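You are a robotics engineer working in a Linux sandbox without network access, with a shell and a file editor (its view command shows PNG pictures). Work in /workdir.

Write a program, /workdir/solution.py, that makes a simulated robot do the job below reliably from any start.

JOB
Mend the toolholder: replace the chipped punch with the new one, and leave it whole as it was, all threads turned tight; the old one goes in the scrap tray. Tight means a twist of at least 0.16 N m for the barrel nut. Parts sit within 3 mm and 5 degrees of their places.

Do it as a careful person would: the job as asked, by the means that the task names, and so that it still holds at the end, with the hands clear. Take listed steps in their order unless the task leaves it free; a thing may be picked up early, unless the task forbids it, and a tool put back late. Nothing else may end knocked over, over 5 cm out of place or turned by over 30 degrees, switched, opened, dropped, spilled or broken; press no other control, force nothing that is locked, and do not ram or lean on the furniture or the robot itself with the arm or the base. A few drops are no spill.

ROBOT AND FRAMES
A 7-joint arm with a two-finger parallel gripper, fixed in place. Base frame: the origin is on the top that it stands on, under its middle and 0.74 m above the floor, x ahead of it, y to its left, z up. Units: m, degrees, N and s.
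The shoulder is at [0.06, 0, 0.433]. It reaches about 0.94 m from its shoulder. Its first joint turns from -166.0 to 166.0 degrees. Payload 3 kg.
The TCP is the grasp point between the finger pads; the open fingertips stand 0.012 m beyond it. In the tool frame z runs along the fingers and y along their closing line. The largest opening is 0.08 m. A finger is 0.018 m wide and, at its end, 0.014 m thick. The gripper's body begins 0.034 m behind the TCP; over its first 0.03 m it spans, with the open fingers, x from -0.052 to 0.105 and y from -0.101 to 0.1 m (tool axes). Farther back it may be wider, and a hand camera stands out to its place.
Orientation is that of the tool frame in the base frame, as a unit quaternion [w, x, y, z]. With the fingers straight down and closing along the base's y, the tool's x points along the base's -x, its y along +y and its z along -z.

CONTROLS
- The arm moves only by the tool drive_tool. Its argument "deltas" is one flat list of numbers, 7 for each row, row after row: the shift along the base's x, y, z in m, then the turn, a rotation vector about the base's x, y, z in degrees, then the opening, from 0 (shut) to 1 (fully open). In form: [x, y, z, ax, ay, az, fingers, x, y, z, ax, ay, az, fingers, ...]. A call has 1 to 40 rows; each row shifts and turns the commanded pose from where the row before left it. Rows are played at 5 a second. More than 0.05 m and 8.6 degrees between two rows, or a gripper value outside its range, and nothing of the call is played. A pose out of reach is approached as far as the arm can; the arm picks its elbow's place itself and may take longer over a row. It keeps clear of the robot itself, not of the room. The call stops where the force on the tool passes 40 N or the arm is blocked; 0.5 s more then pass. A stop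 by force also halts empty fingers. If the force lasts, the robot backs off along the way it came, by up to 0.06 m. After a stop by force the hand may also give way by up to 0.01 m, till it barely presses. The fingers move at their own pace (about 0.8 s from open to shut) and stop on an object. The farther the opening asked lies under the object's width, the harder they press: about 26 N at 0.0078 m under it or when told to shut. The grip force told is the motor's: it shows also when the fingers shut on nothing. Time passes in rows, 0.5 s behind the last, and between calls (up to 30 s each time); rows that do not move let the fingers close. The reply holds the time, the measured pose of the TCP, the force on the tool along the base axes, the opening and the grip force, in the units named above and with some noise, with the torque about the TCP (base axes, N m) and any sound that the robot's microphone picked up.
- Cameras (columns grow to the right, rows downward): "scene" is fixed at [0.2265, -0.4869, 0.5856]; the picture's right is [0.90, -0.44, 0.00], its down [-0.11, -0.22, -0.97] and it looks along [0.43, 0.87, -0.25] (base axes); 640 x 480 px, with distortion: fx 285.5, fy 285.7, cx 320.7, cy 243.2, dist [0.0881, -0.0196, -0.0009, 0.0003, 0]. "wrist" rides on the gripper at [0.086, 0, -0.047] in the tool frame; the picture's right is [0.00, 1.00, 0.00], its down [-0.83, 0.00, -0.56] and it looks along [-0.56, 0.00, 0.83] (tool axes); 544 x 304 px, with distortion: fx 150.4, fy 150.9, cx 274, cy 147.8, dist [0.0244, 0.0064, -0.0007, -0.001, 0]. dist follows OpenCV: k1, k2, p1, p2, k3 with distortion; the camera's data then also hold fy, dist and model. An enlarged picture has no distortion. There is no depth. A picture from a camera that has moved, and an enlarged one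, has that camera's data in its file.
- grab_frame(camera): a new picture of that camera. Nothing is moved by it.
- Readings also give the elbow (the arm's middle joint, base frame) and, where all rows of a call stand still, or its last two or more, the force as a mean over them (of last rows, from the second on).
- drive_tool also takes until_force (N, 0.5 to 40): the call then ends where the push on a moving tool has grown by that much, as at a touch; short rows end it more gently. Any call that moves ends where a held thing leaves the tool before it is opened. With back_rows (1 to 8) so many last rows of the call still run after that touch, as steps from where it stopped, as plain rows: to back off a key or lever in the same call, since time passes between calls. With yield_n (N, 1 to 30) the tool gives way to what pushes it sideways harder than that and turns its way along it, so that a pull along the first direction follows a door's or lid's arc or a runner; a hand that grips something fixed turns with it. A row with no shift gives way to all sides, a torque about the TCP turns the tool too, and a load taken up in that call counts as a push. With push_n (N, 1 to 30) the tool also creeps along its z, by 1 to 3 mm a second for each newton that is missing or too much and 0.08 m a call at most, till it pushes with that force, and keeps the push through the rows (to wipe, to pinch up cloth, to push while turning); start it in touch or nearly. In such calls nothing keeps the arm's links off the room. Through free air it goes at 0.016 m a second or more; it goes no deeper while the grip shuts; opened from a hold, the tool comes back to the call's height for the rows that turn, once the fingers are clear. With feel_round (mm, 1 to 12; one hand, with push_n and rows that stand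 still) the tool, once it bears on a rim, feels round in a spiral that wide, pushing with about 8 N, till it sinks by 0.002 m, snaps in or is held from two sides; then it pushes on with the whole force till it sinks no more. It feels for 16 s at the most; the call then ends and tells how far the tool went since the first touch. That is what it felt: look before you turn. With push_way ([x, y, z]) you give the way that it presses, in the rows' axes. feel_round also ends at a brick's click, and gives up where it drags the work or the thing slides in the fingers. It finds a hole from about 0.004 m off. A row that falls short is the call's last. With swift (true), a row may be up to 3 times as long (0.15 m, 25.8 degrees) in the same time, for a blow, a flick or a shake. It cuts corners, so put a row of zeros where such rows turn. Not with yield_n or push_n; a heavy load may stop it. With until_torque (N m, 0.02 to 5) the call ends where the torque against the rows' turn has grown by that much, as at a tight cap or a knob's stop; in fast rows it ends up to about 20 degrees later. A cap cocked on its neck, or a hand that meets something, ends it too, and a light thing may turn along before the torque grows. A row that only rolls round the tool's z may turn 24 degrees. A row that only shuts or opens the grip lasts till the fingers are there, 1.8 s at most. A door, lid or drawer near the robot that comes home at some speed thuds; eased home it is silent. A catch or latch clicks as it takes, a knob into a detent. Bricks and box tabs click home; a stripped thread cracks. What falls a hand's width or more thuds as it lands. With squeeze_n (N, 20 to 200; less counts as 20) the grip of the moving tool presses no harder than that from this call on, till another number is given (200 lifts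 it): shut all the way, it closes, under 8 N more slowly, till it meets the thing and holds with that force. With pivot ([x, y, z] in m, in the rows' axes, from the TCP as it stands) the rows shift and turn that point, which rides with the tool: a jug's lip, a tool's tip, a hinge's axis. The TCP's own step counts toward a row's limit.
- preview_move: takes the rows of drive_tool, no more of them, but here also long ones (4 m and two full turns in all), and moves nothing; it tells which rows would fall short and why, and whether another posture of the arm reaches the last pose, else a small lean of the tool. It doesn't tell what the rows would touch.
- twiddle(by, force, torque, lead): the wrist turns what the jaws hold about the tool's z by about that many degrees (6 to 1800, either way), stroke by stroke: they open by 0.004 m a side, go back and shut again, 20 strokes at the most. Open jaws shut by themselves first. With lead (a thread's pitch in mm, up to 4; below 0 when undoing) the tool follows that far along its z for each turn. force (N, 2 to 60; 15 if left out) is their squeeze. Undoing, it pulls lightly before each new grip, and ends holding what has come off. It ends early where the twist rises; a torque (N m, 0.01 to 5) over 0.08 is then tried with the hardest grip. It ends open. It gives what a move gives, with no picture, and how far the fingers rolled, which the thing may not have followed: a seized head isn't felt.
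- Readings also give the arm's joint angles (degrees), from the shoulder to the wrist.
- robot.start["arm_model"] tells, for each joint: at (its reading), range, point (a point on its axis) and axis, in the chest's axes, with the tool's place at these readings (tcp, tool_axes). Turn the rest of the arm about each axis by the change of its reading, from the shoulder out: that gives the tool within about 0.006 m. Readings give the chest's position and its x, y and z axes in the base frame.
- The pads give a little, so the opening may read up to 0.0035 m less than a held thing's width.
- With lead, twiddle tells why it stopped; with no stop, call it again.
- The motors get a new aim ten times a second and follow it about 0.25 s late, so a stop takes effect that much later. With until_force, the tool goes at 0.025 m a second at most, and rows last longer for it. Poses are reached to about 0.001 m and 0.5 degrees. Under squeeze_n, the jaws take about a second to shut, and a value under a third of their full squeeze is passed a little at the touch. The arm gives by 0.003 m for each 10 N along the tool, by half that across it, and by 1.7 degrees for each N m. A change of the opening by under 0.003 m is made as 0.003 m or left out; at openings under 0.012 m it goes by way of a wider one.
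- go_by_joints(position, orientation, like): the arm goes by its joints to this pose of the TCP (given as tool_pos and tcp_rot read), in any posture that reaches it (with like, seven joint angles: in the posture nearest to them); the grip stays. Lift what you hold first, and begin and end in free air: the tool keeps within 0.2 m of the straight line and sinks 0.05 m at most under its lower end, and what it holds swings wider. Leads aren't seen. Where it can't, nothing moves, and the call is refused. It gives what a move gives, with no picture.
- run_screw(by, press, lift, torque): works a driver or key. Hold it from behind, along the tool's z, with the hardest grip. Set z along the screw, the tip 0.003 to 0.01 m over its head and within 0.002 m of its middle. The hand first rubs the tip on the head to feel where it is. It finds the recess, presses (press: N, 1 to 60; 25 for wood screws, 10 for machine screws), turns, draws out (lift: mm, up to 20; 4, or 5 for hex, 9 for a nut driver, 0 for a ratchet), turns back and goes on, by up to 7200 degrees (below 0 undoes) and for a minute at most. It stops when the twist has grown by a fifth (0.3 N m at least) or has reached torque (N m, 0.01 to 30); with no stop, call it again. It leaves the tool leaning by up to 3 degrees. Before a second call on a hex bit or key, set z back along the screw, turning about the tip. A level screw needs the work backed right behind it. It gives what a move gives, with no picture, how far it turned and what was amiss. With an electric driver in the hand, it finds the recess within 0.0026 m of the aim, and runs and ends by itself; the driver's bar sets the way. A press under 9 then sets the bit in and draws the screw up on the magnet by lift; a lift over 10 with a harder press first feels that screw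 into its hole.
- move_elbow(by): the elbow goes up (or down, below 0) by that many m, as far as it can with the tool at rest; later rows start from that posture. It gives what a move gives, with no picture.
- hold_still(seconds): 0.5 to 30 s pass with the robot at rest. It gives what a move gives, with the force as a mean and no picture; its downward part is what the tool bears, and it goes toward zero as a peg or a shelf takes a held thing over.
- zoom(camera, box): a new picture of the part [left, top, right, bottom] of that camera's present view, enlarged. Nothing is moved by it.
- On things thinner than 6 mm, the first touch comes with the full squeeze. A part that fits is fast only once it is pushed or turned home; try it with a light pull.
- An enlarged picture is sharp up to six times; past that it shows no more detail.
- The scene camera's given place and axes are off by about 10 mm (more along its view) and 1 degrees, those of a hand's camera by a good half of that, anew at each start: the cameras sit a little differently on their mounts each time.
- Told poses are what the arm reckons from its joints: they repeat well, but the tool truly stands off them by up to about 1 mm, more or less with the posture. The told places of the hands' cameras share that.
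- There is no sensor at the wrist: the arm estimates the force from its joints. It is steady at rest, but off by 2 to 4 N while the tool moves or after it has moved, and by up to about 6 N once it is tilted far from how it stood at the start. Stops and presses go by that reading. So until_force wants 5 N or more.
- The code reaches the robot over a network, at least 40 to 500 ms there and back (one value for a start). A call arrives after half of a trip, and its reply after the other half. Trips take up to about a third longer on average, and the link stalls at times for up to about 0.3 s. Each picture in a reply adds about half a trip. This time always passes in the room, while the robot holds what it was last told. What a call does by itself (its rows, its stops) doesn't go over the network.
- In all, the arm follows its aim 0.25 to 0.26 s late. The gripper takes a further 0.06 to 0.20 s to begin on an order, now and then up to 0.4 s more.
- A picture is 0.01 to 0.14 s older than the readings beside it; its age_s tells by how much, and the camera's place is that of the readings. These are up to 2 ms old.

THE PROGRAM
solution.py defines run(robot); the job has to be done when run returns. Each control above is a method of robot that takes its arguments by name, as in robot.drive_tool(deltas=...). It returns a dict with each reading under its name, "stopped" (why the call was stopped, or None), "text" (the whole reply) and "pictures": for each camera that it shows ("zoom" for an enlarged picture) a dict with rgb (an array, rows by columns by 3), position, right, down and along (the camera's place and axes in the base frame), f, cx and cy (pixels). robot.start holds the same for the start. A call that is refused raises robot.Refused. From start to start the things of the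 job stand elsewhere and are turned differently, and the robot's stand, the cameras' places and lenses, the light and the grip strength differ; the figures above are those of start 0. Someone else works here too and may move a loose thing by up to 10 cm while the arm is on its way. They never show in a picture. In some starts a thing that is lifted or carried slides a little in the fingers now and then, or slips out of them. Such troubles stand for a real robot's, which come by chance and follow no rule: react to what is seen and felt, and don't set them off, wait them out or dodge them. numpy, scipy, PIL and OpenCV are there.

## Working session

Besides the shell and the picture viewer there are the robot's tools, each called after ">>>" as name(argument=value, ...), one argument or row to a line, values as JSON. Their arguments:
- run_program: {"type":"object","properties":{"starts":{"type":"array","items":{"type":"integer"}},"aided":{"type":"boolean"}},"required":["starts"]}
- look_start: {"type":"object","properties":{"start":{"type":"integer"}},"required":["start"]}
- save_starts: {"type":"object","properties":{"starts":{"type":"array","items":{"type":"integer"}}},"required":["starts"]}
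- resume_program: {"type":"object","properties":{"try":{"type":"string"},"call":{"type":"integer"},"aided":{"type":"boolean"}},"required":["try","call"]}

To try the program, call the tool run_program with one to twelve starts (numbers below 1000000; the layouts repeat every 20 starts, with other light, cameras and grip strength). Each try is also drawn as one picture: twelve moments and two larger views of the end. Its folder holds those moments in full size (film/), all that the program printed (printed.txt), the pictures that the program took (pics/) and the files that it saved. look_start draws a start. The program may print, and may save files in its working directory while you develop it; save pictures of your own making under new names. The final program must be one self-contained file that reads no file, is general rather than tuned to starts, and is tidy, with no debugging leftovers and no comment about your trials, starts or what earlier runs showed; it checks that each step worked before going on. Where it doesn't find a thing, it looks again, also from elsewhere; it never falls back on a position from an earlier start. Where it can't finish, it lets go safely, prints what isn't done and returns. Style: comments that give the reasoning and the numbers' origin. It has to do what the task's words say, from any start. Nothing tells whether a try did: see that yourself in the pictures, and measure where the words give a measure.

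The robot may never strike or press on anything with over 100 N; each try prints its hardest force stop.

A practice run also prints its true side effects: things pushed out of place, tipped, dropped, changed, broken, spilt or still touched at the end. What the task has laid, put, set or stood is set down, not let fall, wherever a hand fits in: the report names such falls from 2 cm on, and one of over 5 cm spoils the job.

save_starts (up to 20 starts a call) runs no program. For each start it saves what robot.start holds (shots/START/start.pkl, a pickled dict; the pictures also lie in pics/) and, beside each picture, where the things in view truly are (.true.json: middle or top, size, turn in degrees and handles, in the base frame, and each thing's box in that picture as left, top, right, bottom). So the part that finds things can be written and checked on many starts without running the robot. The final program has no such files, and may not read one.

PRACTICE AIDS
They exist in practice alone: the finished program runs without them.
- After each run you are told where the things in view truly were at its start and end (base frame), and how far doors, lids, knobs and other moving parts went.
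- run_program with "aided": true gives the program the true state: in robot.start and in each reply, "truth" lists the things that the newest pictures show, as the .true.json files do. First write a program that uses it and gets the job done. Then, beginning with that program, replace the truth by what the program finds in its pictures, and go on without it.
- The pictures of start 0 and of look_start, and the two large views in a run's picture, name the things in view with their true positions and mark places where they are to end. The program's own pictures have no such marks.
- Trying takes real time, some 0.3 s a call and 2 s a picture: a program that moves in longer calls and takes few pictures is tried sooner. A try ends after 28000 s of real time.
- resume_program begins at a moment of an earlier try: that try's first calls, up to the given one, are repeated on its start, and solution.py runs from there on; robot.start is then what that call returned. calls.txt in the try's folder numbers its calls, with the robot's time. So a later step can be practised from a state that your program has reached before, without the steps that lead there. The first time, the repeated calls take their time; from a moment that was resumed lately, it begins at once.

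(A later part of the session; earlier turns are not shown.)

```bash
cd /workdir && cat dev/b_vision.py dev/b2_fit.py
```

```text
# ---------------------------------------------------------------- seeing

FAINT = 0.12  # slope of View.ink per pixel that grain alone seldom reaches


class View:
    """One picture of the hand camera, colour balanced, with the pose it was taken from."""

    def __init__(self, picture, eye, tool):
        self.eye, (self.tool_p, self.tool_R, self.gap) = eye, tool
        self.told_p, self.told_R = self.tool_p + self.tool_R @ eye.seat_p, self.tool_R @ eye.seat_R
        self.focal = np.array([picture["f"], picture.get("fy", picture["f"])])
        self.centre = np.array([picture["cx"], picture["cy"]])
        self.dist = picture.get("dist")
        self.rgb = picture["rgb"].astype(np.float32) / eye.cast
        self.size = np.array(self.rgb.shape[1::-1])
        logs = np.log(cv2.GaussianBlur(self.rgb, (0, 0), 0.9) + 4)
        # Brightness and two ratios of colours; shade changes only the first.
        self.tone = np.dstack([logs[..., 1], logs[..., 0] - logs[..., 1], logs[..., 2] - logs[..., 1]])
        # Square roots of the colours have about the same grain in light and dark parts.
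        self.ink = cv2.GaussianBlur(np.sqrt(self.rgb + 4), (0, 0), 0.9)
        self.fields = {}

    def directions(self, blur):
        """Direction of the edges as (cos, sin) of twice the angle, fading where they are faint."""
        if blur not in self.fields:
            if blur:
                self.fields[blur] = cv2.GaussianBlur(self.directions(0), (0, 0), blur)
            else:
                gy, gx = np.gradient(self.ink, axis=(0, 1))
                xx, yy, xy = (gx * gx).sum(2), (gy * gy).sum(2), (gx * gy).sum(2)
                self.fields[blur] = np.dstack([xx - yy, 2 * xy]) / (xx + yy + (2 * FAINT) ** 2)[..., None]
        return self.fields[blur]

    def camera(self, mount=None):
        mount = self.eye.mount if mount is None else mount
        return self.told_p + self.told_R @ mount[:3], self.told_R @ Rotation.from_rotvec(mount[3:]).as_matrix()

    def project(self, points, mount=None):
        c, C = self.camera(mount)
        d = (points - c) @ C
        xy = np.clip(d[..., :2] / np.maximum(d[..., 2:], 1e-3), -4, 4)
        if self.dist is not None:
            k1, k2, p1, p2, _ = self.dist
            x, y, r2 = xy[..., 0], xy[..., 1], np.sum(xy * xy, -1)
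            grow = 1 + k1 * r2 + k2 * r2 * r2
            xy = np.stack([x * grow + 2 * p1 * x * y + p2 * (r2 + 2 * x * x), y * grow + p1 * (r2 + 2 * y * y) + 2 * p2 * x * y], -1)
        return self.centre + self.focal * xy

    def sees(self, points, margin=2):
        """Which points lie in the picture and not behind a finger."""
        uv = self.project(points)
        seen = np.all((uv > margin) & (uv < self.size - 1 - margin), -1)
        eye = (self.camera()[0] - self.tool_p) @ self.tool_R
        rays = (points - self.tool_p) @ self.tool_R - eye
        rays = np.where(np.abs(rays) < 1e-9, 1e-9, rays)
        for middle, half in list(zip(*hand_boxes(self.gap)))[:5]:
            a, b = ((middle + s * (half + self.eye.doubt) - eye) / rays for s in (-1, 1))
            enter, leave = np.minimum(a, b).max(-1), np.maximum(a, b).min(-1)
            seen &= ~((enter < leave) & (enter < 1) & (leave > 0))
        return seen

    def sample(self, image, uv):
        flat = uv.reshape(-1, 2).astype(np.float32)
        padded = np.resize(flat, (-(-len(flat) // 1000), 1000, 2))
        values = cv2.remap(image, padded, None, cv2.INTER_LINEAR, borderMode=cv2.BORDER_REPLICATE)
        return values.reshape(-1, *image.shape[2:])[:len(flat)].reshape(*uv.shape[:-1], *image.shape[2:])

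    def tones(self, points):
        """Tone at these points, NaN where they are not seen."""
        return np.where(self.sees(points)[..., None], self.sample(self.tone, self.project(points)), np.nan)


class Eye:
    """The hand camera: takes pictures and knows its colour cast and its error of mounting."""

    def __init__(self, robot, hand):
        self.robot, self.hand = robot, hand
        self.mount = np.zeros(6)
        self.doubt = 0.008
        # The first picture's lowest quarter shows walls, floor and fingers, all grey.
        picture = robot.start["pictures"]["wrist"]
        low = cv2.blur(picture["rgb"].astype(np.float32), (3, 3))[picture["rgb"].shape[0] * 3 // 4:].reshape(-1, 3)
        low = low[(low.max(1) < 245) & (low.min(1) > 40)]
        self.cast = np.median(low / low[:, 1:2], axis=0).astype(np.float32)
        # All places are reckoned from the tool's told pose, so that its error cancels.
        self.seat_p = (picture["position"] - hand.p) @ hand.R
        self.seat_R = Rotation.from_matrix(hand.R.T @ np.column_stack([picture[k] for k in ("right", "down", "along")])).as_matrix()
        self.first = View(picture, self, self.tool())

    def tool(self):
        return self.hand.p, self.hand.R, self.hand.gap

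    def look(self, box=None):
        if box is None:
            return View(self.robot.grab_frame(camera="wrist")["pictures"]["wrist"], self, self.tool())
        return View(self.robot.zoom(camera="wrist", box=[int(v) for v in box])["pictures"]["zoom"], self, self.tool())

    def look_at(self, points, border=0.006):
        """An enlarged picture that just holds these points."""
        first = self.first
        as_at_first = first.tool_p + ((np.array(points) - self.hand.p) @ self.hand.R) @ first.tool_R.T
        uv = first.project((as_at_first[:, None] + border * CORNERS).reshape(-1, 3))
        middle = (uv.max(0) + uv.min(0)) / 2
        half = first.size / 2 * np.clip(np.max(np.ptp(uv, axis=0) / first.size), 1 / 6, 0.98)
        middle = np.clip(middle, half, first.size - 1 - half)
        return self.look(np.r_[middle - half, middle + half])


# Colour classes, as ranges of log(R/G) and log(B/G). Typical values: mat (-0.07, 0.10),
# wood (0.20, -0.30), tray (0.95, -0.13), brass and yellow paint under -0.7 in blue.

def is_mat(tone):
    return (tone[..., 2] - tone[..., 1] > 0.09) & (tone[..., 2] > 0.035) & (tone[..., 0] > np.log(40))


def is_wood(tone):
    return (tone[..., 1] > 0.1) & (tone[..., 1] < 0.5) & (tone[..., 2] < -0.17) & (tone[..., 2] > -0.7)


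def is_bare(tone):
    return is_mat(tone) | is_wood(tone)


def is_red(tone):
    return (tone[..., 1] > 0.55) & (tone[..., 2] > -0.45)


def is_yellowish(tone):
    return (tone[..., 2] < -0.4) & (tone[..., 1] - tone[..., 2] > 0.72) & (tone[..., 1] < 1.5 * -tone[..., 2])


def is_colourless(tone):
    return (np.abs(tone[..., 1]) < 0.25) & (np.abs(tone[..., 2]) < 0.35)


def is_white(tone):
    return (np.abs(tone[..., 1]) < 0.07) & (np.abs(tone[..., 2] - tone[..., 1]) < 0.08) & (tone[..., 0] > np.log(70))


def ground_grid(middle, half, cell, z=0.0):
    steps = np.arange(-half, half + cell / 2, cell)
    x, y = np.meshgrid(middle[0] + steps, middle[1] + steps, indexing="ij")
    return np.dstack([x, y, np.full_like(x, z)])


def share_of_views(views, points, test):
    """For each point: the share of the views that see it in which it passes the test."""
    tones = np.array([v.tones(points) for v in views])
    return test(tones).sum(0) / np.maximum(np.isfinite(tones[..., 0]).sum(0), 1)


def largest_patch(mask):
    labels, count = ndimage.label(mask)
    return labels == 1 + np.argmax(np.bincount(labels.ravel())[1:]) if count else mask


def hull(mask):
    corners = cv2.convexHull(np.argwhere(mask)[:, ::-1].astype(np.int32))
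    return cv2.fillConvexPoly(np.zeros(mask.shape, np.uint8), corners, 1) > 0


def peaks(score, spacing, count):
    """Indices of the highest local maxima, best first."""
    tops = np.argwhere((score == ndimage.maximum_filter(score, spacing)) & np.isfinite(score))
    return [tuple(k) for k in tops[np.argsort(-score[tuple(tops.T)], kind="stable")[:count]]]


def best_template(layer, grid, template, half, yaws):
    """Where and how turned a template, a function of (along, across) that gives weights,
    fits a layer of the ground grid best. Returns (score, place, yaw)."""
    cell = grid[1, 0, 0] - grid[0, 0, 0]
    near = ground_grid((0, 0), cell * np.ceil(half / cell), cell)
    best = (-np.inf, None, None)
    for yaw in yaws:
        weights = template(near @ heading(yaw), near @ heading(yaw + 90))
        score = cv2.filter2D(layer.astype(np.float32), -1, weights.astype(np.float32), borderType=cv2.BORDER_CONSTANT)
        k = np.unravel_index(np.argmax(score), score.shape)
        if score[k] > best[0]:
            best = (float(score[k]), at_height(grid[k], 0), float(yaw))
    return best


def spread(mask):
    return mask / mask.sum()


class Shape:
    """A thing's edges, in mm: a turned profile of (radius, height) from the foot up, the rims
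    of bores, and closed outlines through corners (x, y, z). Hidden corners of the profile
    show no edge."""

    def __init__(self, profile=(), rims=(), outlines=(), hidden=(), bore=0.0):
        profile = np.array(profile, float).reshape(-1, 2) * MM
        self.rims = [tuple(v) for k, v in enumerate(profile) if k not in hidden] + [(r * MM, z * MM) for r, z in rims]
        self.bore = bore * MM
        self.rims += [(self.bore, 0.0)] * (bore > 0)
        self.drums = [(min(a[0], b[0]), a[1], b[1]) for a, b in zip(profile, profile[1:]) if b[1] > a[1]]
        self.sides = [(a[0], a[1], b[1]) for a, b in zip(profile, profile[1:]) if b[1] > a[1] + MM and a[0] == b[0]]
        self.lines = [(a * MM, b * MM) for corners in outlines for a, b in zip(np.array(corners), np.roll(corners, 1, 0))]
        self.radius, self.height = profile.max(0) if len(profile) else (0.0, 0.0)

    def edges(self, eye, spacing):
        """Points and tangents of the edges that an eye at this place (own axes) can see."""
        points, tangents = [], []
        for r, z in self.rims:
            a = np.linspace(0, 2 * np.pi, max(16, int(2 * np.pi * r / spacing)), endpoint=False)
            points.append(np.column_stack([r * np.cos(a), r * np.sin(a), np.full_like(a, z)]))
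            tangents.append(np.column_stack([-np.sin(a), np.cos(a), 0 * a]))
        lines = list(self.lines)
        for r, z0, z1 in self.sides:
            if np.hypot(*eye[:2]) > r:
                for sign in (-1, 1):
                    touch = r * heading(bearing(eye) + sign * np.degrees(np.arccos(r / np.hypot(*eye[:2]))))
                    lines.append((touch + z0 * UP, touch + z1 * UP))
        for a, b in lines:
            count = max(1, int(np.linalg.norm(b - a) / spacing))
            points.append(a + (np.arange(count)[:, None] + 0.5) / count * (b - a))
            tangents.append(np.tile(unit(b - a), (count, 1)))
        points, tangents = np.vstack(points), np.vstack(tangents)
        rays = eye - points
        rays[np.abs(rays[:, 2]) < 1e-6, 2] = 1e-6
        nearest = -np.sum(points[:, :2] * rays[:, :2], 1) / np.sum(rays[:, :2] ** 2, 1)
        free = np.ones(len(points), bool)
        for r, z0, z1 in self.drums:
            a, b = ((z - points[:, 2]) / rays[:, 2] for z in (z0, z1))
            enter, leave = np.maximum(np.minimum(a, b), 0), np.maximum(a, b)
            closest = points[:, :2] + np.clip(nearest, enter, leave)[:, None] * rays[:, :2]
            bore = (np.linalg.norm(points[:, :2], axis=1) < r - MM) & (points[:, 2] > z1 - 1.3 * MM) & (rays[:, 2] > 0)
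            free &= (leave - enter < 1e-4) | bore | (np.linalg.norm(closest, axis=1) > r - 0.05 * MM)
        if self.bore:
            at_top = points[:, :2] + ((self.height - points[:, 2]) / rays[:, 2])[:, None] * rays[:, :2]
            free |= np.maximum(np.linalg.norm(points[:, :2], axis=1), np.linalg.norm(at_top, axis=1)) < self.bore + 0.05 * MM
        return points[free], tangents[free]


def frame(axis=UP, yaw=0.0):
    """Axes of a thing whose own z lies along `axis`."""
    side = np.cross(axis, heading(yaw))
    side = unit(side) if np.linalg.norm(side) > 0.1 else heading(yaw + 90)
    return np.column_stack([np.cross(side, axis), side, axis])


def visible_edges(view, shape, origin, axes, pixels=4.0, mount=None):
    """Edge points (own axes) about so many pixels apart, and their normals in the picture."""
    eye = (view.camera(mount)[0] - origin) @ axes
    spacing = pixels * np.linalg.norm(eye - shape.height / 2 * UP) / view.focal[0]
    local, tangents = shape.edges(eye, spacing)
    points = origin + local @ axes.T
    along = view.project(points + 1e-4 * tangents @ axes.T, mount) - view.project(points, mount)
    keep = view.sees(points) & (np.linalg.norm(along, axis=1) > 1e-6)
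    return local[keep], unit(along[keep])[:, ::-1] * [1, -1]


def edge_match(view, shape, origins, axes, blur=0.0, pixels=5.0):
    """For neighbouring origins: how well the picture's edges run along the shape's, from 0
    for chance to 1. Direction counts, not contrast, so light and background matter little."""
    origins = np.atleast_2d(origins)
    local, normals = visible_edges(view, shape, origins.mean(0), axes, pixels)
    if len(local) < 12:
        return np.zeros(len(origins))
    doubled = np.column_stack([normals[:, 0] ** 2 - normals[:, 1] ** 2, 2 * normals[:, 0] * normals[:, 1]])
    found = view.sample(view.directions(blur), view.project(origins[:, None] + local @ axes.T))
    return np.einsum("onk,nk->o", found, doubled) / len(local)


def nearest_edges(view, shape, origin, axes, reach, mount=None):
    """For each visible edge point of the shape, the picture's best edge within reach (pixels):
    the point, its normal, how far along that the edge lies, and its clearness (0 for none)."""
    local, normals = visible_edges(view, shape, origin, axes, 3.0, mount)
    if len(local) < 4:
        return local, normals, np.zeros(len(local)), np.zeros(len(local))
    steps = np.arange(-reach - 1.5, reach + 1.6, 0.5)
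    uv = view.project(origin + local @ axes.T, mount)
    profile = view.sample(view.ink, uv[:, None] + steps[:, None] * normals[:, None])
    slope = np.linalg.norm(profile[:, 2:] - profile[:, :-2], axis=2)
    left, mid, right = slope[:, :-2], slope[:, 1:-1], slope[:, 2:]
    worth = np.sqrt(mid) * np.exp(-(steps[2:-2] / reach) ** 2) * ((mid >= left) & (mid > right) & (mid > FAINT))
    k, rows = worth.argmax(1), np.arange(len(uv))
    left, mid, right = left[rows, k], mid[rows, k], right[rows, k]
    shift = steps[2:-2][k] + np.clip(0.25 * (left - right) / np.minimum(left - 2 * mid + right, -1e-6), -0.5, 0.5)
    return local, normals, shift, mid / (mid + 2 * FAINT) * (worth[rows, k] > 0)


def edge_support(view, shape, origin, axes):
    """Share of the shape's edges that lie on a clear edge of the picture to within a pixel."""
    _, _, shift, clearness = nearest_edges(view, shape, origin, axes, 2)
    return float(np.mean(clearness * np.exp(-(shift / 1.2) ** 2))) if len(shift) >= 12 else 0.0


def fit_edges(sights, guess, leeway, reaches=(5, 3, 2)):
    """Least squares fit of shapes to pictures. A sight is (view, shape, place), where place
    gives origin, axes and camera mount for the parameters; leeway is their prior spread.
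    Edges are sought within each of the reaches (pixels) in turn."""
    guess, leeway = np.array(guess, float), np.array(leeway, float)
    x = np.zeros(len(guess))
    for reach in reaches:
        pairs = []
        for view, shape, place in sights:
            origin, axes, mount = place(guess + x * leeway)
            local, normals, shift, clearness = nearest_edges(view, shape, origin, axes, reach, mount)
            goal = np.sum(view.project(origin + local @ axes.T, mount) * normals, 1) + shift
            pairs.append((view, place, *(v[clearness > 0] for v in (local, normals, goal, clearness))))
        if sum(len(p[2]) for p in pairs) < 12:
            return guess

        def misses(x):
            out = []
            for view, place, local, normals, goal, _ in pairs:
                origin, axes, mount = place(guess + x * leeway)
                out.append(np.sum(view.project(origin + local @ axes.T, mount) * normals, 1) - goal)
            return np.concatenate(out)

        # Neighbouring edge points err alike, so each counts only a tenth against the prior.
        trust = 0.1 * np.concatenate([p[5] for p in pairs])
        for _ in range(4):
            miss = misses(x)
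            J = np.column_stack([(misses(x + 1e-3 * e) - miss) / 1e-3 for e in np.eye(len(x))])
            weighted = J.T * (trust / (1 + (miss / (0.35 * reach)) ** 2))
            x = x - np.linalg.solve(weighted @ J + np.eye(len(x)), weighted @ miss + x)
    return guess + x * leeway


def best_fit(view, shape, place, guesses, leeway, expected=None):
    """The fit with the most support, from several guesses: neighbouring edges are easily taken
    for each other. A fit loses up to 0.1 of its support by being far from what is expected."""
    def worth(x):
        off = 0.0 if expected is None else np.linalg.norm((x - expected) / leeway)
        return edge_support(view, shape, *place(x)[:2]) - 0.1 * min(off / 3, 1) ** 2

    return max((fit_edges([(view, shape, place)], guess, leeway, (8, 5, 3, 2)) for guess in guesses), key=worth)
```

```bash
cd /workdir && cat dev/c_things.py
```

```text
# ---------------------------------------------------------------- the things

def chamfered(length, width, chamfer, z):
    a, b, c = length / 2, width / 2, chamfer
    return [(x, y, z) for x, y in [(a, b - c), (a - c, b), (c - a, b), (-a, b - c), (-a, c - b), (c - a, -b), (a - c, -b), (a, c - b)]]


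# The kit's measures, in mm, taken from enlarged pictures.
PLATE = chamfered(103.2, 57, 5.8, 11.3)
WHOLE_HOLDER = Shape([(21, 11.3), (21, 31), (21, 87.4), (20.3, 88), (10, 88), (10, 96.8), (8.9, 98), (4.5, 98), (4.5, 108)],
                     rims=[(11.4, 88), (6.3, 97)], outlines=[PLATE], hidden=(4, 7, 8))
BLOCK = Shape(outlines=[chamfered(110, 56, 4, 22)])
TRAY = Shape(outlines=[chamfered(140, 85, 4, 28)])
# An A3 sheet that leans back; its own origin is the middle of its lower edge.
LEAFLET = Shape(outlines=[[(-210, 0, 2), (210, 0, 2), (210, 134, 265), (-210, 134, 265)]])


PUNCH = [(9, 0), (9, 8), (6, 8), (6, 64), (4.5, 65.6), (4.5, 79), (3.7, 80)]
PUNCH_TIP = 0.111  # its height in the holder
BLOCK_FLOOR = 0.010  # height of the new punch's foot in its block
PITCH = 0.002
THREAD_TURN = 1080  # degrees from the thread's start to its end


class Part:
    """A turned part: its width where it is gripped, the height of its foot in the holder,
    how far above the foot the TCP grips, and the tilts of the hand that suit it."""

    def __init__(self, name, shape, colour, width, seat, grip, tilts):
        self.name, self.shape, self.colour, self.tilts = name, shape, colour, tilts
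        self.width, self.seat, self.grip = width * MM, seat * MM, grip * MM
        self.opening = self.width + 0.016
        self.foot, self.axis, self.fitted = None, UP, False

    def outline(self, foot, axis, border=0.0):
        return rod_points(foot - border * axis, axis, self.shape.radius + border, self.shape.height + 2 * border)


def toolholder_parts():
    """The palm is 34 mm behind the TCP and the punch stands 58 mm out of the collar, so the
    low parts are gripped with the hand tilted. The nose is gripped just above its flange."""
    return [Part("barrel nut", Shape([(21, 0), (21, 56.4), (20.3, 57)], [(10.5, 56)]), is_colourless, 42, 31, 50, [0]),
            Part("stripper nose", Shape([(14, 0), (14, 4.2), (13.3, 5), (10, 5), (10, 19.8), (8.9, 21)], [(6.3, 20)], hidden=(2,)),
                 is_yellowish, 20, 77, 18.5, [0]),
            Part("stripper spring", Shape([(13, 0), (13, 24)], [(6.5, 24)], bore=6.5), is_yellowish, 26, 53, 19, [45]),
            Part("punch collar", Shape([(15, 0), (15, 13.4), (14.4, 14)], [(6.25, 13.2), (7.1, 14)], bore=6.25), is_colourless, 30, 39, 16, [45]),
            Part("chipped punch", Shape(PUNCH[:5] + [(4.5, 76)], hidden=(2, 5)), is_colourless, 12, 31, 50, [60, 52, 45, 35]),
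            Part("new punch", Shape(PUNCH, hidden=(2,)), is_yellowish, 12, 31, 56, [0, -15, 15, -28, 30, -36, 45])]


def flat(x):
    """Place of a thing that stands on the bench, from (x, y, yaw)."""
    return at_height(x, 0), frame(UP, x[2]), None


def upright(foot):
    return foot, np.eye(3), None


def find_leaflet(views, middle):
    """(x, y, yaw): bare bench before and beside a white slope that is as wide as the sheet."""
    def template(along, back):
        under = (np.abs(along) < 0.205) & (back > 0.005) & (back < 0.06)
        before = (np.abs(along) < 0.205) & (back < -0.005) & (back > -0.03)
        beside = (np.abs(np.abs(along) - 0.235) < 0.02) & (back > 0) & (back < 0.06)
        return 0.7 * spread(before) + 0.3 * spread(beside) - spread(under)

    grid = ground_grid(middle, 0.55, 0.005)
    layer = share_of_views(views, grid, is_mat) + 0.5 * share_of_views(views, grid, is_wood) - share_of_views(views, grid, is_white)
    score, place, yaw = best_template(layer, grid, template, 0.27, range(0, 360, 4))
    # A perfect match scores 2.
    return fit_edges([(v, LEAFLET, flat) for v in views], [*place[:2], yaw], [0.01, 0.01, 3], (8, 5, 3)) if score > 0.9 else None


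def behind_leaflet(leaflet, points, border=0.0):
    local = (points - at_height(leaflet, 0)) @ frame(UP, leaflet[2])
    return (np.abs(local[..., 0]) < 0.21 + border) & (local[..., 1] > -border)


def find_tray(views, middle, half):
    """(x, y, yaw) of a red box with the tray's measures, or None."""
    def template(along, across):
        beyond = np.maximum(np.abs(along) - 0.07, np.abs(across) - 0.0425)
        return spread(beyond < 0) - 0.5 * spread((beyond > 0) & (beyond < 0.015))

    grid = ground_grid(middle, half, 0.003, 0.028)
    score, place, yaw = best_template(share_of_views(views, grid, is_red), grid, template, 0.11, range(0, 180, 4))
    return fit_edges([(v, TRAY, flat) for v in views], [*place[:2], yaw], [0.004, 0.004, 3], (4, 3, 2)) if score > 0.5 else None


def holder_candidates(views, grid, allowed):
    """Dark upright things, as (x, y, yaw), those most like the holder first."""
    tones = np.array([v.tones(grid + z * UP) for v in views for z in (0.035, 0.05, 0.065)])
    light = np.where(is_red(tones) | np.isnan(tones[..., 0]), np.log(150), tones[..., 0]).mean(0)
    found = []
    for k in peaks(np.where(allowed, -ndimage.gaussian_filter(light, 1.5), -np.inf), 11, 6):
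        spots = ground_grid(grid[k], 0.016, 0.002).reshape(-1, 3)
        # Each view has its own best spot: the camera's mount is not yet known.
        matches = np.array([[edge_match(v, WHOLE_HOLDER, spots, frame(UP, yaw), 1.0, 3.0) for v in views] for yaw in range(0, 180, 6)])
        turn = int(np.argmax(matches.max(2).mean(1)))
        found.append((matches[turn].max(1).mean(), np.r_[spots[matches[turn].argmax(1)].mean(0)[:2], 6.0 * turn]))
    return [x for match, x in sorted(found, key=lambda f: -f[0]) if match > 0.3]


def calibrate(views, guess):
    """The holder's (x, y, yaw) and the camera's mount, from views of it with the hand turned
    differently: an error of the mount turns with the hand, the holder does not."""
    def place(x):
        return at_height(x, 0), frame(UP, x[2]), x[3:]

    # The mount is off by about 6 mm and 0.6 degrees.
    prior, leeway = np.r_[guess, np.zeros(6)], np.array([0.01, 0.01, 4] + [0.005] * 3 + [0.011] * 3)
    spots = ground_grid(guess, 0.02, MM).reshape(-1, 3)
    seen = [v.project(spots[np.argmax(edge_match(v, WHOLE_HOLDER, spots, frame(UP, guess[2]), 2.0))] + 0.06 * UP) for v in views]

    def misses(x):
        pixels = [v.project(at_height(x, 0.06), x[3:]) - uv for v, uv in zip(views, seen)]
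        return np.r_[np.ravel(pixels) / 3, (x - prior) / leeway]

    rough = optimize.least_squares(misses, prior, x_scale=leeway, loss="soft_l1").x
    x = fit_edges([(v, WHOLE_HOLDER, place) for v in views], rough, leeway, (14, 9, 6, 4, 3, 2))
    return x[:3], x[3:]


def block_of(views, foot):
    """(x, y, yaw) of the block whose hole, 24 mm from its middle, holds the new punch."""
    options = [np.r_[(foot + 0.024 * heading(yaw))[:2], yaw] for yaw in range(0, 360, 4)]
    return max(options, key=lambda x: sum(edge_match(v, BLOCK, *flat(x)[:2], 2.0)[0] for v in views))


def standing_candidates(views, part, grid, allowed):
    """Feet of upright things of the part's colour and shape, the best match first."""
    colour = np.mean([share_of_views(views, grid + share * part.shape.height * UP, part.colour) for share in (0.4, 0.65, 0.9)], 0)
    cells = part.width / 3 / (grid[1, 0, 0] - grid[0, 0, 0])
    alone = ndimage.gaussian_filter(colour, cells) - ndimage.gaussian_filter(colour, 3 * cells)
    found = []
    for k in peaks(np.where(allowed, alone, -np.inf), 9, 8):
        spots = ground_grid(grid[k], 0.012, 0.001, grid[k][2]).reshape(-1, 3)
        match = np.mean([edge_match(v, part.shape, spots, np.eye(3), 1.0, 3.0) for v in views], 0)
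        found.append((match.max() * (0.5 + 0.5 * colour[k]), spots[match.argmax()]))
    note("candidates", part.name, [(round(float(m), 2), f[:2].round(3)) for m, f in found])
    return [foot for match, foot in sorted(found, key=lambda f: -f[0]) if match > 0.1]


def likeness(view, part, foot, axis):
    """How well edges and colour say that the part is there, 0 to 1."""
    body = foot + np.linspace(0.25, 0.85, 5)[:, None] * part.shape.height * axis
    across = unit(np.cross(axis, view.camera()[0] - foot))
    tones = view.tones(np.vstack([body + side * 0.33 * part.width * across for side in (-1, 1)]))
    # Bare steel mirrors its surroundings, so of a grey part it is only asked that it isn't yellow.
    fits = is_yellowish(tones) == (part.colour is is_yellowish)
    colour = fits[np.isfinite(tones[:, 0])].mean() if np.isfinite(tones).any() else 0.0
    return float(edge_match(view, part.shape, foot, frame(axis), 0.7, 3.0)[0] * min(1.0, 0.3 + colour))
```

```bash
cd /workdir && cat dev/d_job.py; cat dev/rec.py
```

```text
# ---------------------------------------------------------------- the job

SURE = 0.42  # likeness: parts in their place give 0.55 and more, chance about 0.25
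CARRY = PUNCH_TIP + 0.014  # whatever is carried stays above this
TIGHT = 0.16


class Job:
    def __init__(self, robot):
        self.hand = Hand(robot)
        self.eye = Eye(robot, self.hand)
        self.room = self.hand.room
        self.parts = toolholder_parts()
        self.nut, self.nose, self.spring, self.collar, self.old, self.new = self.parts
        self.held = None  # the part in the fingers,
        self.held_foot, self.lean = None, 0.0  # its foot in tool axes, the tilt that holds it upright

    # ------------------------------------------------------------ finding the work

    def survey(self):
        """Finds mat, leaflet, tray, holder and new punch from above the leaflet's height."""
        hand, eye = self.hand, self.eye
        hand.move(at_height(hand.p, 0.42), opening=FULL_GAP)
        az, around = hand.kinematics.azimuth(hand.p), []
        for turn in (-55, 45, 145):
            hand.move(yaw=az + turn)
            around.append(keep("pan", eye.look()))
        grid = ground_grid(hand.p, 0.7, 0.005)
        mat = largest_patch(ndimage.binary_opening(share_of_views(around, grid, is_mat) > 0.5, iterations=3))
        if not mat.any():
            raise Trouble("no work mat in sight")
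        focus, tray = grid[mat].mean(0), find_tray(around, grid[mat].mean(0), 0.5)
        focus = focus if tray is None else (focus + at_height(tray, 0)) / 2
        az, self.wide, self.near = hand.kinematics.azimuth(focus), [], []
        for turns, back in (((70, 15, -40), 0.1), ((-10, 45, 110), 0.03), ((95, 55, 0), 0.18)):
            for turn in turns:
                hand.move(at_height(focus, 0.35) - back * heading(az + turn), az + turn)
                self.wide.append(keep("wide", eye.look()))
                self.near.append(keep("near", eye.look_at(ground_grid(focus, 0.13, 0.13).reshape(-1, 3))))
            if self.holder_found(focus) and self.new_punch_found():
                return
        raise Trouble("holder, tray or new punch not found")

    def map_bench(self, middle):
        """Leaflet, tray and mat as the survey's views show them. False if one is missing."""
        leaflet, tray = find_leaflet(self.wide, middle), find_tray(self.wide, middle, 0.4)
        if leaflet is None or tray is None:
            return False
        self.leaflet = leaflet
        sheet = np.array([(x, 0.134 * up, 0.265 * up) for x in np.linspace(-0.21, 0.21, 29) for up in np.linspace(0, 1, 21)])
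        self.room.things["leaflet"] = at_height(leaflet, 0) + sheet @ frame(UP, leaflet[2]).T
        self.note_tray(tray)
        self.grid = ground_grid(middle, 0.55, 0.005)
        self.mat = largest_patch(ndimage.binary_opening(share_of_views(self.wide, self.grid, is_mat) > 0.5, iterations=2))
        self.off_mat = ndimage.distance_transform_edt(~self.mat) * 0.005
        # Whatever is beside the mat and is not bare bench counts as 0.1 m high.
        strange = ndimage.binary_opening(share_of_views(self.wide, self.grid, is_bare) < 0.3, iterations=2)
        strange &= ~behind_leaflet(leaflet, self.grid, 0.03) & (np.linalg.norm(self.grid - at_height(tray, 0), axis=2) > 0.11)
        strange &= ~ndimage.binary_dilation(hull(self.mat))
        rim = (strange & ~ndimage.binary_erosion(strange) & (self.off_mat < 0.2))
        self.room.things["beyond"] = np.vstack([self.grid[rim][::3] + z * UP for z in (0.02, 0.06, 0.1)])
        return True

    def holder_found(self, focus):
        """Finds the holder, looks at it closely and calibrates the camera on it."""
        hand, eye = self.hand, self.eye
        if self.nut.fitted:
            return True
        if not self.map_bench(focus):
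            return False
        allowed = (self.off_mat < 0.06) & ~behind_leaflet(self.leaflet, self.grid, 0.03)
        for guess in holder_candidates(self.near, self.grid, allowed)[:2]:
            place, views = at_height(guess, 0), []
            self.facing = hand.kinematics.azimuth(place) + 45
            for turn, height in ((0, 0.20), (-75, 0.14), (0, 0.14), (75, 0.14)):
                hand.travel(place + height * UP, self.facing + turn, 0, height)
                views.append(keep("cal", eye.look_at(rod_points(place, UP, 0.04, 0.1))))
            holder, eye.mount = calibrate(views, guess)
            matches = [edge_match(v, WHOLE_HOLDER, *flat(holder)[:2], 0.7)[0] for v in views]
            note("holder", holder, eye.mount, matches)
            if min(matches) > 0.3:
                eye.doubt, self.holder, self.holder_yaw = 0.002, at_height(holder, 0), holder[2]
                self.room.things["plate"] = box_points(self.holder, holder[2], 0.104, 0.058, [0.01, 0.02])
                self.room.things["boss"] = rod_points(self.holder, UP, 0.021, 0.039)
                for part in self.parts[:5]:
                    self.note_fitted(part)
                return self.map_bench(self.holder)
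            eye.mount = np.zeros(6)
        return False

    def new_punch_found(self):
        grid = ground_grid(self.holder, 0.35, 0.003, BLOCK_FLOOR)
        allowed = ~behind_leaflet(self.leaflet, grid, 0.02) & (np.linalg.norm(grid - self.holder, axis=2) > 0.05)
        for foot in standing_candidates(self.wide + self.near, self.new, grid, allowed)[:1]:
            self.note_loose(self.new, foot)
            self.note_block(self.wide + self.near)
            return True
        return False

    def note_tray(self, tray):
        self.tray = tray
        self.room.things["tray"] = box_points(tray, tray[2], 0.14, 0.085, [0.014, 0.028])
        note("tray", tray)

    def note_block(self, views):
        block = block_of(views, self.new.foot)
        self.room.things["block"] = box_points(block, block[2], 0.11, 0.056, [0.011, 0.022])
        note("block", block)

    def note_loose(self, part, foot, axis=UP):
        part.foot, part.axis, part.fitted = foot, axis, False
        self.room.things[part.name] = part.outline(foot, axis)

    def note_fitted(self, part):
        self.note_loose(part, self.holder + part.seat * UP)
        part.fitted = True

    def stack(self):
        """Names of what stands on the holder's axis: the fingers are meant to be near these."""
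        return ["boss"] + [part.name for part in self.parts if part.fitted]

    def choose_parking(self):
        """A spot on the bare mat for each part. The last off is the first on again, so each
        only has to keep out of the hand's way for those that come off after it."""
        hand = self.hand
        spots = self.grid[::2, ::2][ndimage.binary_erosion(self.mat, iterations=8)[::2, ::2]]
        cost = np.linalg.norm(spots - self.holder, axis=1)
        for thing in (self.tray, self.new.foot):
            cost += 2 * np.maximum(0.2 - np.linalg.norm(spots - at_height(thing, 0), axis=1), 0)
        self.parking, poses = {}, []
        for part in (self.collar, self.spring, self.nose, self.nut):
            at_holder = [self.holder + (part.seat + part.grip) * UP]
            poses.append((at_holder[0], attitude(*self.plan(at_holder, part, self.stack()))))
            for spot in spots[np.argsort(cost)]:
                if any(np.linalg.norm(spot - other) < 0.065 for other in self.parking.values()):
                    continue
                alone = Room(hand.kinematics)
                alone.things[part.name] = part.outline(spot, UP)
                if min(alone.clearance(p, R, FULL_GAP / 2) for p, R in poses) < 0.0135:
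                    continue
                best = hand.best_attitude([spot + part.grip * UP], part.tilts, part.opening, yaws=range(0, 360, 20))
                if best is not None and best[0] > 0.0135:
                    self.parking[part] = spot
                    poses.append((spot + part.grip * UP, attitude(*best[1:])))
                    note("parking", part.name, spot, best)
                    break
            else:
                raise Trouble("no room on the mat for the " + part.name)

    # ------------------------------------------------------------ handling

    def plan(self, places, part, skip, tilts=None, yaws=None):
        """Yaw and tilt of the hand for handling the part at these places of the TCP."""
        best = self.hand.best_attitude(places, part.tilts if tilts is None else tilts, part.opening, skip, self.hand.yaw, yaws)
        if best is None:
            raise Trouble("no room for the hand at the " + part.name)
        return best[1:]

    def held_axis(self, lean=None):
        """The held part's axis in tool axes."""
        return attitude(0, self.lean if lean is None else lean)[2]

    def carry(self, p, yaw, tilt, opening=None):
        """Travels so high that fingertips and held part pass over the punch's tip."""
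        below = 0.016
        if self.held:
            points = self.held.outline(self.held_foot, self.held_axis())
            below = max(below, *(-(points @ attitude(0, t)[2]).min() for t in np.linspace(self.hand.tilt, tilt, 7)))
        self.hand.travel(p, yaw, tilt, CARRY + below, opening)

    def sight(self, part):
        """Looks closely where a loose part is thought to stand, and measures its place."""
        view = keep(part.name + " at", self.eye.look_at(part.outline(part.foot, UP), 0.008))
        spots = ground_grid(part.foot, 0.008, 0.5 * MM, part.foot[2]).reshape(-1, 3)
        guess = spots[np.argmax(edge_match(view, part.shape, spots, np.eye(3), 2.0))]
        foot = fit_edges([(view, part.shape, upright)], guess, [2 * MM, 2 * MM, 0.5 * MM])
        like = likeness(view, part, foot, UP)
        note("sight", part.name, foot, "moved", (foot - part.foot) * 1000, "like %.2f" % like)
        if like > SURE:
            self.note_loose(part, at_height(foot, part.foot[2]))
        return like > SURE

    def search(self, part):
        """Looks for a loose part around the place where it last was."""
        hand, views = self.hand, []
        middle = at_height(part.foot, 0)
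        az = hand.kinematics.azimuth(middle)
        for turn in (75, 15):
            p = middle + 0.26 * UP - 0.04 * heading(az + turn)
            p -= max(np.linalg.norm(p[:2] - hand.kinematics.shoulder[:2]) - 0.62, 0) * heading(az)
            hand.travel(p, az + turn, 0, 0.26, FULL_GAP)
            views.append(keep(part.name + " search", self.eye.look_at(ground_grid(middle, 0.13, 0.13).reshape(-1, 3))))
        grid = ground_grid(middle, 0.2, 0.003, part.foot[2])
        allowed = ~behind_leaflet(self.leaflet, grid, 0.005) & (np.linalg.norm(grid - self.holder, axis=2) > 0.03)
        for foot in standing_candidates(views, part, grid, allowed)[:1]:
            self.note_loose(part, foot)
            if part is self.new:
                self.note_block(views)
            return
        raise Trouble("the %s is not to be seen" % part.name)

    def seen_fitted(self, part):
        """Whether a close look from the side shows the part in its place in the holder."""
        hand, seat = self.hand, self.holder + part.seat * UP
        p = at_height(seat, PUNCH_TIP + 0.025)
        self.carry(p, *self.plan([p], part, [], [0]))
        view = keep(part.name + " fitted", self.eye.look_at(part.outline(seat, UP)))
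        foot = best_fit(view, part.shape, upright, [seat + z * MM * UP for z in (0, -2, 2, 4, 6)], [MM / 2, MM / 2, MM], seat)
        like = likeness(view, part, foot, UP)
        note("fitted", part.name, (foot - seat) * 1000, "like %.2f" % like)
        return like > 0.3 and np.linalg.norm(foot - seat) < 2.5 * MM

    def grip(self, part):
        """Goes down round a standing part and shuts the fingers on it."""
        hand = self.hand
        at, top = part.foot + part.grip * UP, PUNCH_TIP if part.fitted else part.foot[2] + part.shape.height
        yaw, tilt = self.plan([at], part, self.stack() if part.fitted else [part.name])
        self.carry(at_height(at, top + 0.032), yaw, tilt, part.opening)
        if not part.fitted and not self.sight(part):
            return False
        at = part.foot + part.grip * UP
        hand.move(at_height(at, top + 0.018))
        if hand.move(at, step=0.005, until_force=10):
            hand.fingers(0.0, free=False)
            note("gripped", part.name, hand.gap, hand.reply["grip_force"], (hand.p - at) * 1000)
            if abs(hand.gap - part.width) < 3 * MM:
                self.held, self.held_foot, self.lean = part, (part.foot - hand.p) @ hand.R, tilt
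                return True
            hand.fingers(part.opening)
        hand.move(at_height(hand.goal, top + 0.03), step=0.012)
        return False

    def lift(self):
        """Draws the gripped part straight up, out of the holder or off its place."""
        hand, part = self.hand, self.held
        clear = CARRY if part.fitted and part is not self.old else part.foot[2] + 0.03
        done = hand.move(hand.goal + (clear - part.foot[2]) * UP, step=0.01, free=False)
        note("lifted", part.name, done, hand.stopped, hand.gap, hand.force)
        part.fitted = False
        self.room.things.pop(part.name)
        self.check_hold()

    def check_hold(self):
        """Measures anew how the part sits in the fingers, since it may slide."""
        hand, part = self.hand, self.held
        if abs(hand.gap - part.width) > 4 * MM:
            raise Trouble("the %s slipped out" % part.name)

        def place(x):
            return hand.p + hand.R @ x[:3], frame(hand.R @ self.held_axis(x[3])), None

        guess = np.r_[self.held_foot, self.lean]
        view = keep(part.name + " held", self.eye.look_at(part.outline(place(guess)[0], place(guess)[1][:, 2]), 0.005))
        ray = unit(self.held_foot + 0.7 * part.shape.height * self.held_axis() - self.eye.seat_p)
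        across = np.cross(ray, [0, 1, 0])
        guesses = [guess + np.r_[(d * ray + a * across) * MM, 0] for d in (0, -2, 2, 5, 8) for a in (0, -1.5, 1.5, -3, 3)]
        x = best_fit(view, part.shape, place, guesses, [MM, MM, MM, 0.5], guess)
        like = likeness(view, part, place(x)[0], place(x)[1][:, 2])
        note("held", part.name, "foot", x[:3] * 1000, "change", (x - guess) * [1000, 1000, 1000, 1], "like %.2f" % like, edge_support(view, part.shape, *place(x)[:2]), "gap", hand.gap)
        if like > SURE:
            self.held_foot, self.lean = x[:3], float(x[3])

    def fetch(self, part):
        for _ in range(4):
            if self.grip(part):
                return self.lift()
            if not part.fitted:
                self.search(part)
        raise Trouble("the %s could not be gripped" % part.name)

    def foot_height(self):
        return (self.hand.p + self.hand.R @ self.held_foot)[2]

    def lower_to_touch(self, p):
        """Lowers the TCP to about p, where the held part should bear. True if it does so there.
        The pads hold about 15 N along the part, and the force reading errs by up to 4 N."""
        hand = self.hand
        if hand.move(p + 0.003 * UP, step=0.004, until_force=8, free=False):
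            hand.move(p - 0.005 * UP, step=MM, until_force=5, free=False)
        note("touch", self.held.name, (hand.p - p) * 1000, hand.stopped, hand.force)
        return hand.p[2] < p[2] + 2.5 * MM

    def let_go(self, rise):
        hand, part = self.hand, self.held
        hand.fingers(part.opening, free=False)
        self.held = None
        hand.move(at_height(hand.goal, rise), step=0.02)

    def hover(self, foot, gap, skip):
        """Brings the held part, upright, to stand `gap` above this place of its foot, measured
        there once more. Returns the place of the TCP that would put it down."""
        hand, part = self.hand, self.held

        def place(yaw, tilt):
            return foot - attitude(yaw, tilt) @ self.held_foot

        for _ in range(4):
            yaw, tilt = self.plan(lambda *turn: [place(*turn)], part, skip, [self.lean])
            self.carry(place(yaw, tilt) + gap * UP, yaw, tilt)
            self.check_hold()
            p = place(yaw, self.lean)
            if abs(self.lean - tilt) < 5 and np.linalg.norm(p + gap * UP - hand.goal) < 0.006:
                hand.move(p + gap * UP, yaw, self.lean)
                return p
        raise Trouble("the %s keeps sliding in the fingers" % part.name)

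    def park(self):
        part = self.held
        spot = self.parking[part]
        if not self.lower_to_touch(self.hover(spot, 0.012, [])):
            raise Trouble("something is in the way on the mat")
        self.let_go(part.shape.height + 0.032)
        self.note_loose(part, spot)
        self.sight(part)

    def put_on(self, seat):
        """Lowers the held part into the holder until its foot bears at this height."""
        hand, part = self.hand, self.held
        entry = self.collar.seat if part is self.new else PUNCH_TIP
        for shift in [(0, 0), (0, 0), (1, 0), (-1, 0), (0, 1), (0, -1)]:
            foot = self.holder + seat * UP + 1.2 * MM * np.r_[shift, 0]
            if self.lower_to_touch(self.hover(foot, entry - seat + 0.01, self.stack())):
                return
            hand.move(hand.goal + (entry + 0.01 - self.foot_height()) * UP, step=0.008, free=False)
        raise Trouble("the %s does not go on" % part.name)

    def fit(self, part):
        self.fetch(part)
        self.put_on(part.seat)
        self.let_go(PUNCH_TIP + 0.032)
        self.note_fitted(part)
        if not self.seen_fitted(part):
            raise Trouble("the %s is not in its place" % part.name)

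    def scrap(self):
        """Lays the chipped punch in the tray. It was gripped with the hand tilted, and tilting
        the other way brings it to within 25 degrees of level, its head on the tray's floor."""
        hand, eye = self.hand, self.eye

        def places(yaw, tilt):
            R = attitude(yaw, tilt)
            axis = R @ self.held_axis()
            foot = at_height(self.tray, 0.004 + 0.009 * np.hypot(*axis[:2])) - 0.04 * unit(at_height(axis, 0))
            return [foot - R @ self.held_foot + z * UP for z in (0, 0.06)]

        for _ in range(4):
            tilts = [t for t in self.lean - np.array([78, 72, 66, 60]) if t > -32]
            yaws = [self.tray[2] + end + skew for end in (0, 180) for skew in (0, -12, 12, -24, 24)]
            yaw, tilt = self.plan(places, self.old, [], tilts, yaws)
            self.carry(places(yaw, tilt)[1], yaw, tilt)
            self.check_hold()
            tray = find_tray([keep("tray", eye.look())], self.tray, 0.22)
            if tray is None:
                raise Trouble("the tray is not to be seen")
            moved = np.linalg.norm(tray[:2] - self.tray[:2]) + MM * abs(wrap(2 * (tray[2] - self.tray[2]))) / 2
            self.note_tray(tray)
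            if moved < 0.012:
                p = places(yaw, tilt)[0]
                hand.move(p + 0.03 * UP)
                if self.lower_to_touch(p):
                    self.let_go(0.14)
                    keep("tray after", eye.look())
                    return
        raise Trouble("the chipped punch could not be laid in the tray")

    # ------------------------------------------------------------ the thread

    def turn_nut(self, yaw, **options):
        """Turns the gripped nut with the hand, which follows the thread. Returns how far."""
        hand = self.hand
        first, z = hand.yaw, hand.goal[2]
        yaws = np.linspace(first, yaw, int(abs(yaw - first) / 22.6) + 2)[1:]
        hand.play([(at_height(self.holder, z + PITCH * (y - first) / 360), y, 0.0, 0.0) for y in yaws], free=False, **options)
        if hand.stopped:
            hand.goal = at_height(self.holder, z + PITCH * (hand.yaw - first) / 360)
        return abs(hand.yaw - first)

    def regrip_nut(self, yaw):
        hand, p = self.hand, self.hand.goal
        yaws = np.linspace(hand.yaw, yaw, int(abs(yaw - hand.yaw) / 22.6) + 2)
        hand.play([(p, y, 0.0, self.nut.width + 0.011) for y in [*yaws, yaw]])
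        hand.fingers(0.0, free=False)
        if abs(hand.gap - self.nut.width) > 3 * MM:
            raise Trouble("the nut is not between the fingers")

    def unscrew(self):
        """Half turns to the left; once the thread should be run out, a light pull tells."""
        hand, turned = self.hand, 0.0
        while turned < 3 * THREAD_TURN:
            self.regrip_nut(self.facing - 90)
            turned += self.turn_nut(self.facing + 90)
            note("unscrew", turned, hand.moment[2], hand.force, hand.stopped)
            if turned > THREAD_TURN:
                p = hand.goal
                if hand.move(p + 0.006 * UP, step=0.002, until_force=8, free=False):
                    self.nut.foot = self.holder + (self.nut.seat + PITCH * THREAD_TURN / 360 + 0.006) * UP
                    self.held_foot = (self.nut.foot - hand.p) @ hand.R
                    return
                hand.move(p, free=False)
        raise Trouble("the barrel nut does not come off")

    def twist(self, steps):
        """Readings of the twist while tightening by small steps. One errs by 0.09 N m and
        stays so at rest, so only readings with a move between them can be averaged."""
        readings = []
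        for _ in range(steps):
            self.turn_nut(self.hand.yaw - 2)
            readings.append(self.hand.moment[2])
        return readings

    def tighten(self):
        """Half turns to the right till the twist stands clearly above TIGHT. The pads slip at
        about twice that, which keeps the thread from harm."""
        hand, turned, idle = self.hand, 0.0, None
        while turned < 1.7 * THREAD_TURN:
            if hand.yaw < self.facing - 60:
                self.regrip_nut(self.facing + 90)
            turned += self.turn_nut(self.facing - 90, until_torque=0.3)
            note("tighten", turned, hand.moment[2], hand.force, hand.stopped)
            if idle is None:
                # The joints' own friction shows in the reading while the nut still runs freely.
                idle = np.mean(self.twist(10))
                turned += 20
            elif hand.stopped or hand.moment[2] > idle + 0.1:
                readings = self.twist(4)
                if np.mean(readings) > idle + 0.1:
                    readings += self.twist(8)
                turned += 2 * len(readings)
                note("twist", turned, idle, np.mean(readings), readings)
                if len(readings) > 4 and np.mean(readings) - idle > TIGHT + 0.04:
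                    return np.mean(readings) - idle
        raise Trouble("the barrel nut does not come tight")

    # ------------------------------------------------------------ the whole

    def mend(self):
        self.survey()
        self.choose_parking()
        if not self.grip(self.nut):
            raise Trouble("the nut could not be gripped")
        self.unscrew()
        self.lift()
        self.park()
        for part in (self.nose, self.spring, self.collar):
            self.fetch(part)
            self.park()
        self.fetch(self.old)
        self.scrap()
        for part in (self.new, self.collar, self.spring, self.nose):
            self.fit(part)
        self.fetch(self.nut)
        self.put_on(self.nut.seat + PITCH * THREAD_TURN / 360)
        twist = self.tighten()
        self.let_go(PUNCH_TIP + 0.032)
        self.note_fitted(self.nut)
        if not self.seen_fitted(self.nut):
            raise Trouble("the nut is not down")
        self.hand.move(at_height(self.hand.goal, 0.25), opening=FULL_GAP)
        print("Done; nut tightened with %.2f N m." % twist)


def run(robot):
    job = Job(robot)
    try:
        job.mend()
    except Trouble as trouble:
        print("Not done:", trouble)


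# ---- dev recording
import pickle, sys, traceback
np.set_printoptions(precision=4, suppress=True, linewidth=250, legacy='1.25')
SHOTS=[]; TRUTH={}; LOGF=open('log.txt','w'); STATE=dict(t=0,n=0)
def log(*a): print(*a,file=LOGF,flush=True)
def note(*a): log('%3d %5.1f'%(STATE['n'],STATE['t']),*[('%.4g'%x if isinstance(x,float) else x[:50] if isinstance(x,str) else np.array(x) if isinstance(x,list) and x and isinstance(x[0],float) else x) for x in a])
class Spy:
    def __init__(s,r): s._r=r; s.start=r.start; s.Refused=r.Refused; s.upd(r.start); 'wrist' in r.start['pictures'] or s.start['pictures'].update(s.grab_frame(camera='wrist')['pictures'])
    def upd(s,r):
        STATE['t']=r.get('clock',STATE['t'])
        if r.get('sound'): note('SOUND',r['sound'])
        if r.get('stopped') and 'changed by as much' not in r['stopped'] and 'torque grew' not in r['stopped']: log('      STOP',STATE,r['stopped'],r.get('finger_gap'),r.get('tool_pos'))
        for t in r.get('truth') or []:
            o=TRUTH.get(t['name'])
            if o and 'centre' in t and t['name'] in('scrap tray','punch block','leaflet') and np.linalg.norm(np.subtract(o['centre'],t['centre']))>0.002: log('      MOVED',STATE,t['name'],o['centre'],o['yaw'],t['centre'],t['yaw'])
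            TRUTH[t['name']]=t
    def __getattr__(s,n):
        f=getattr(s._r,n)
        def g(**k):
            STATE['n']+=1; r=f(**k); s.upd(r); return r
        return g
def raw(v):
    d={k:x for k,x in v.__dict__.items() if k not in('eye','tone','ink','fields')}; d['rgb']=np.round(d['rgb']*v.eye.cast).astype(np.uint8); d['cast']=v.eye.cast; d['mount']=v.eye.mount.copy(); return d
def keep(tag,v):
    SHOTS.append(dict(raw(v),tag=tag,truth=dict(TRUTH),call=STATE['n']))
    for n,t in TRUTH.items():
        if tag.startswith(n): log('          truth',n,t['centre'],'tilt',t.get('tilt'),'yaw',t['yaw'])
    return v
def dump(): pickle.dump(SHOTS,open('shots.pkl','wb'))
_run=run; JOBS=[]; _init=Job.__init__
def _i(s,r): _init(s,r); JOBS.append(s)
Job.__init__=_i
def run(robot):
    robot=Spy(robot)
    try: _run(robot)
    finally:
        try: keep('last',JOBS[0].eye.look())
        except Exception: pass
        dump()
```

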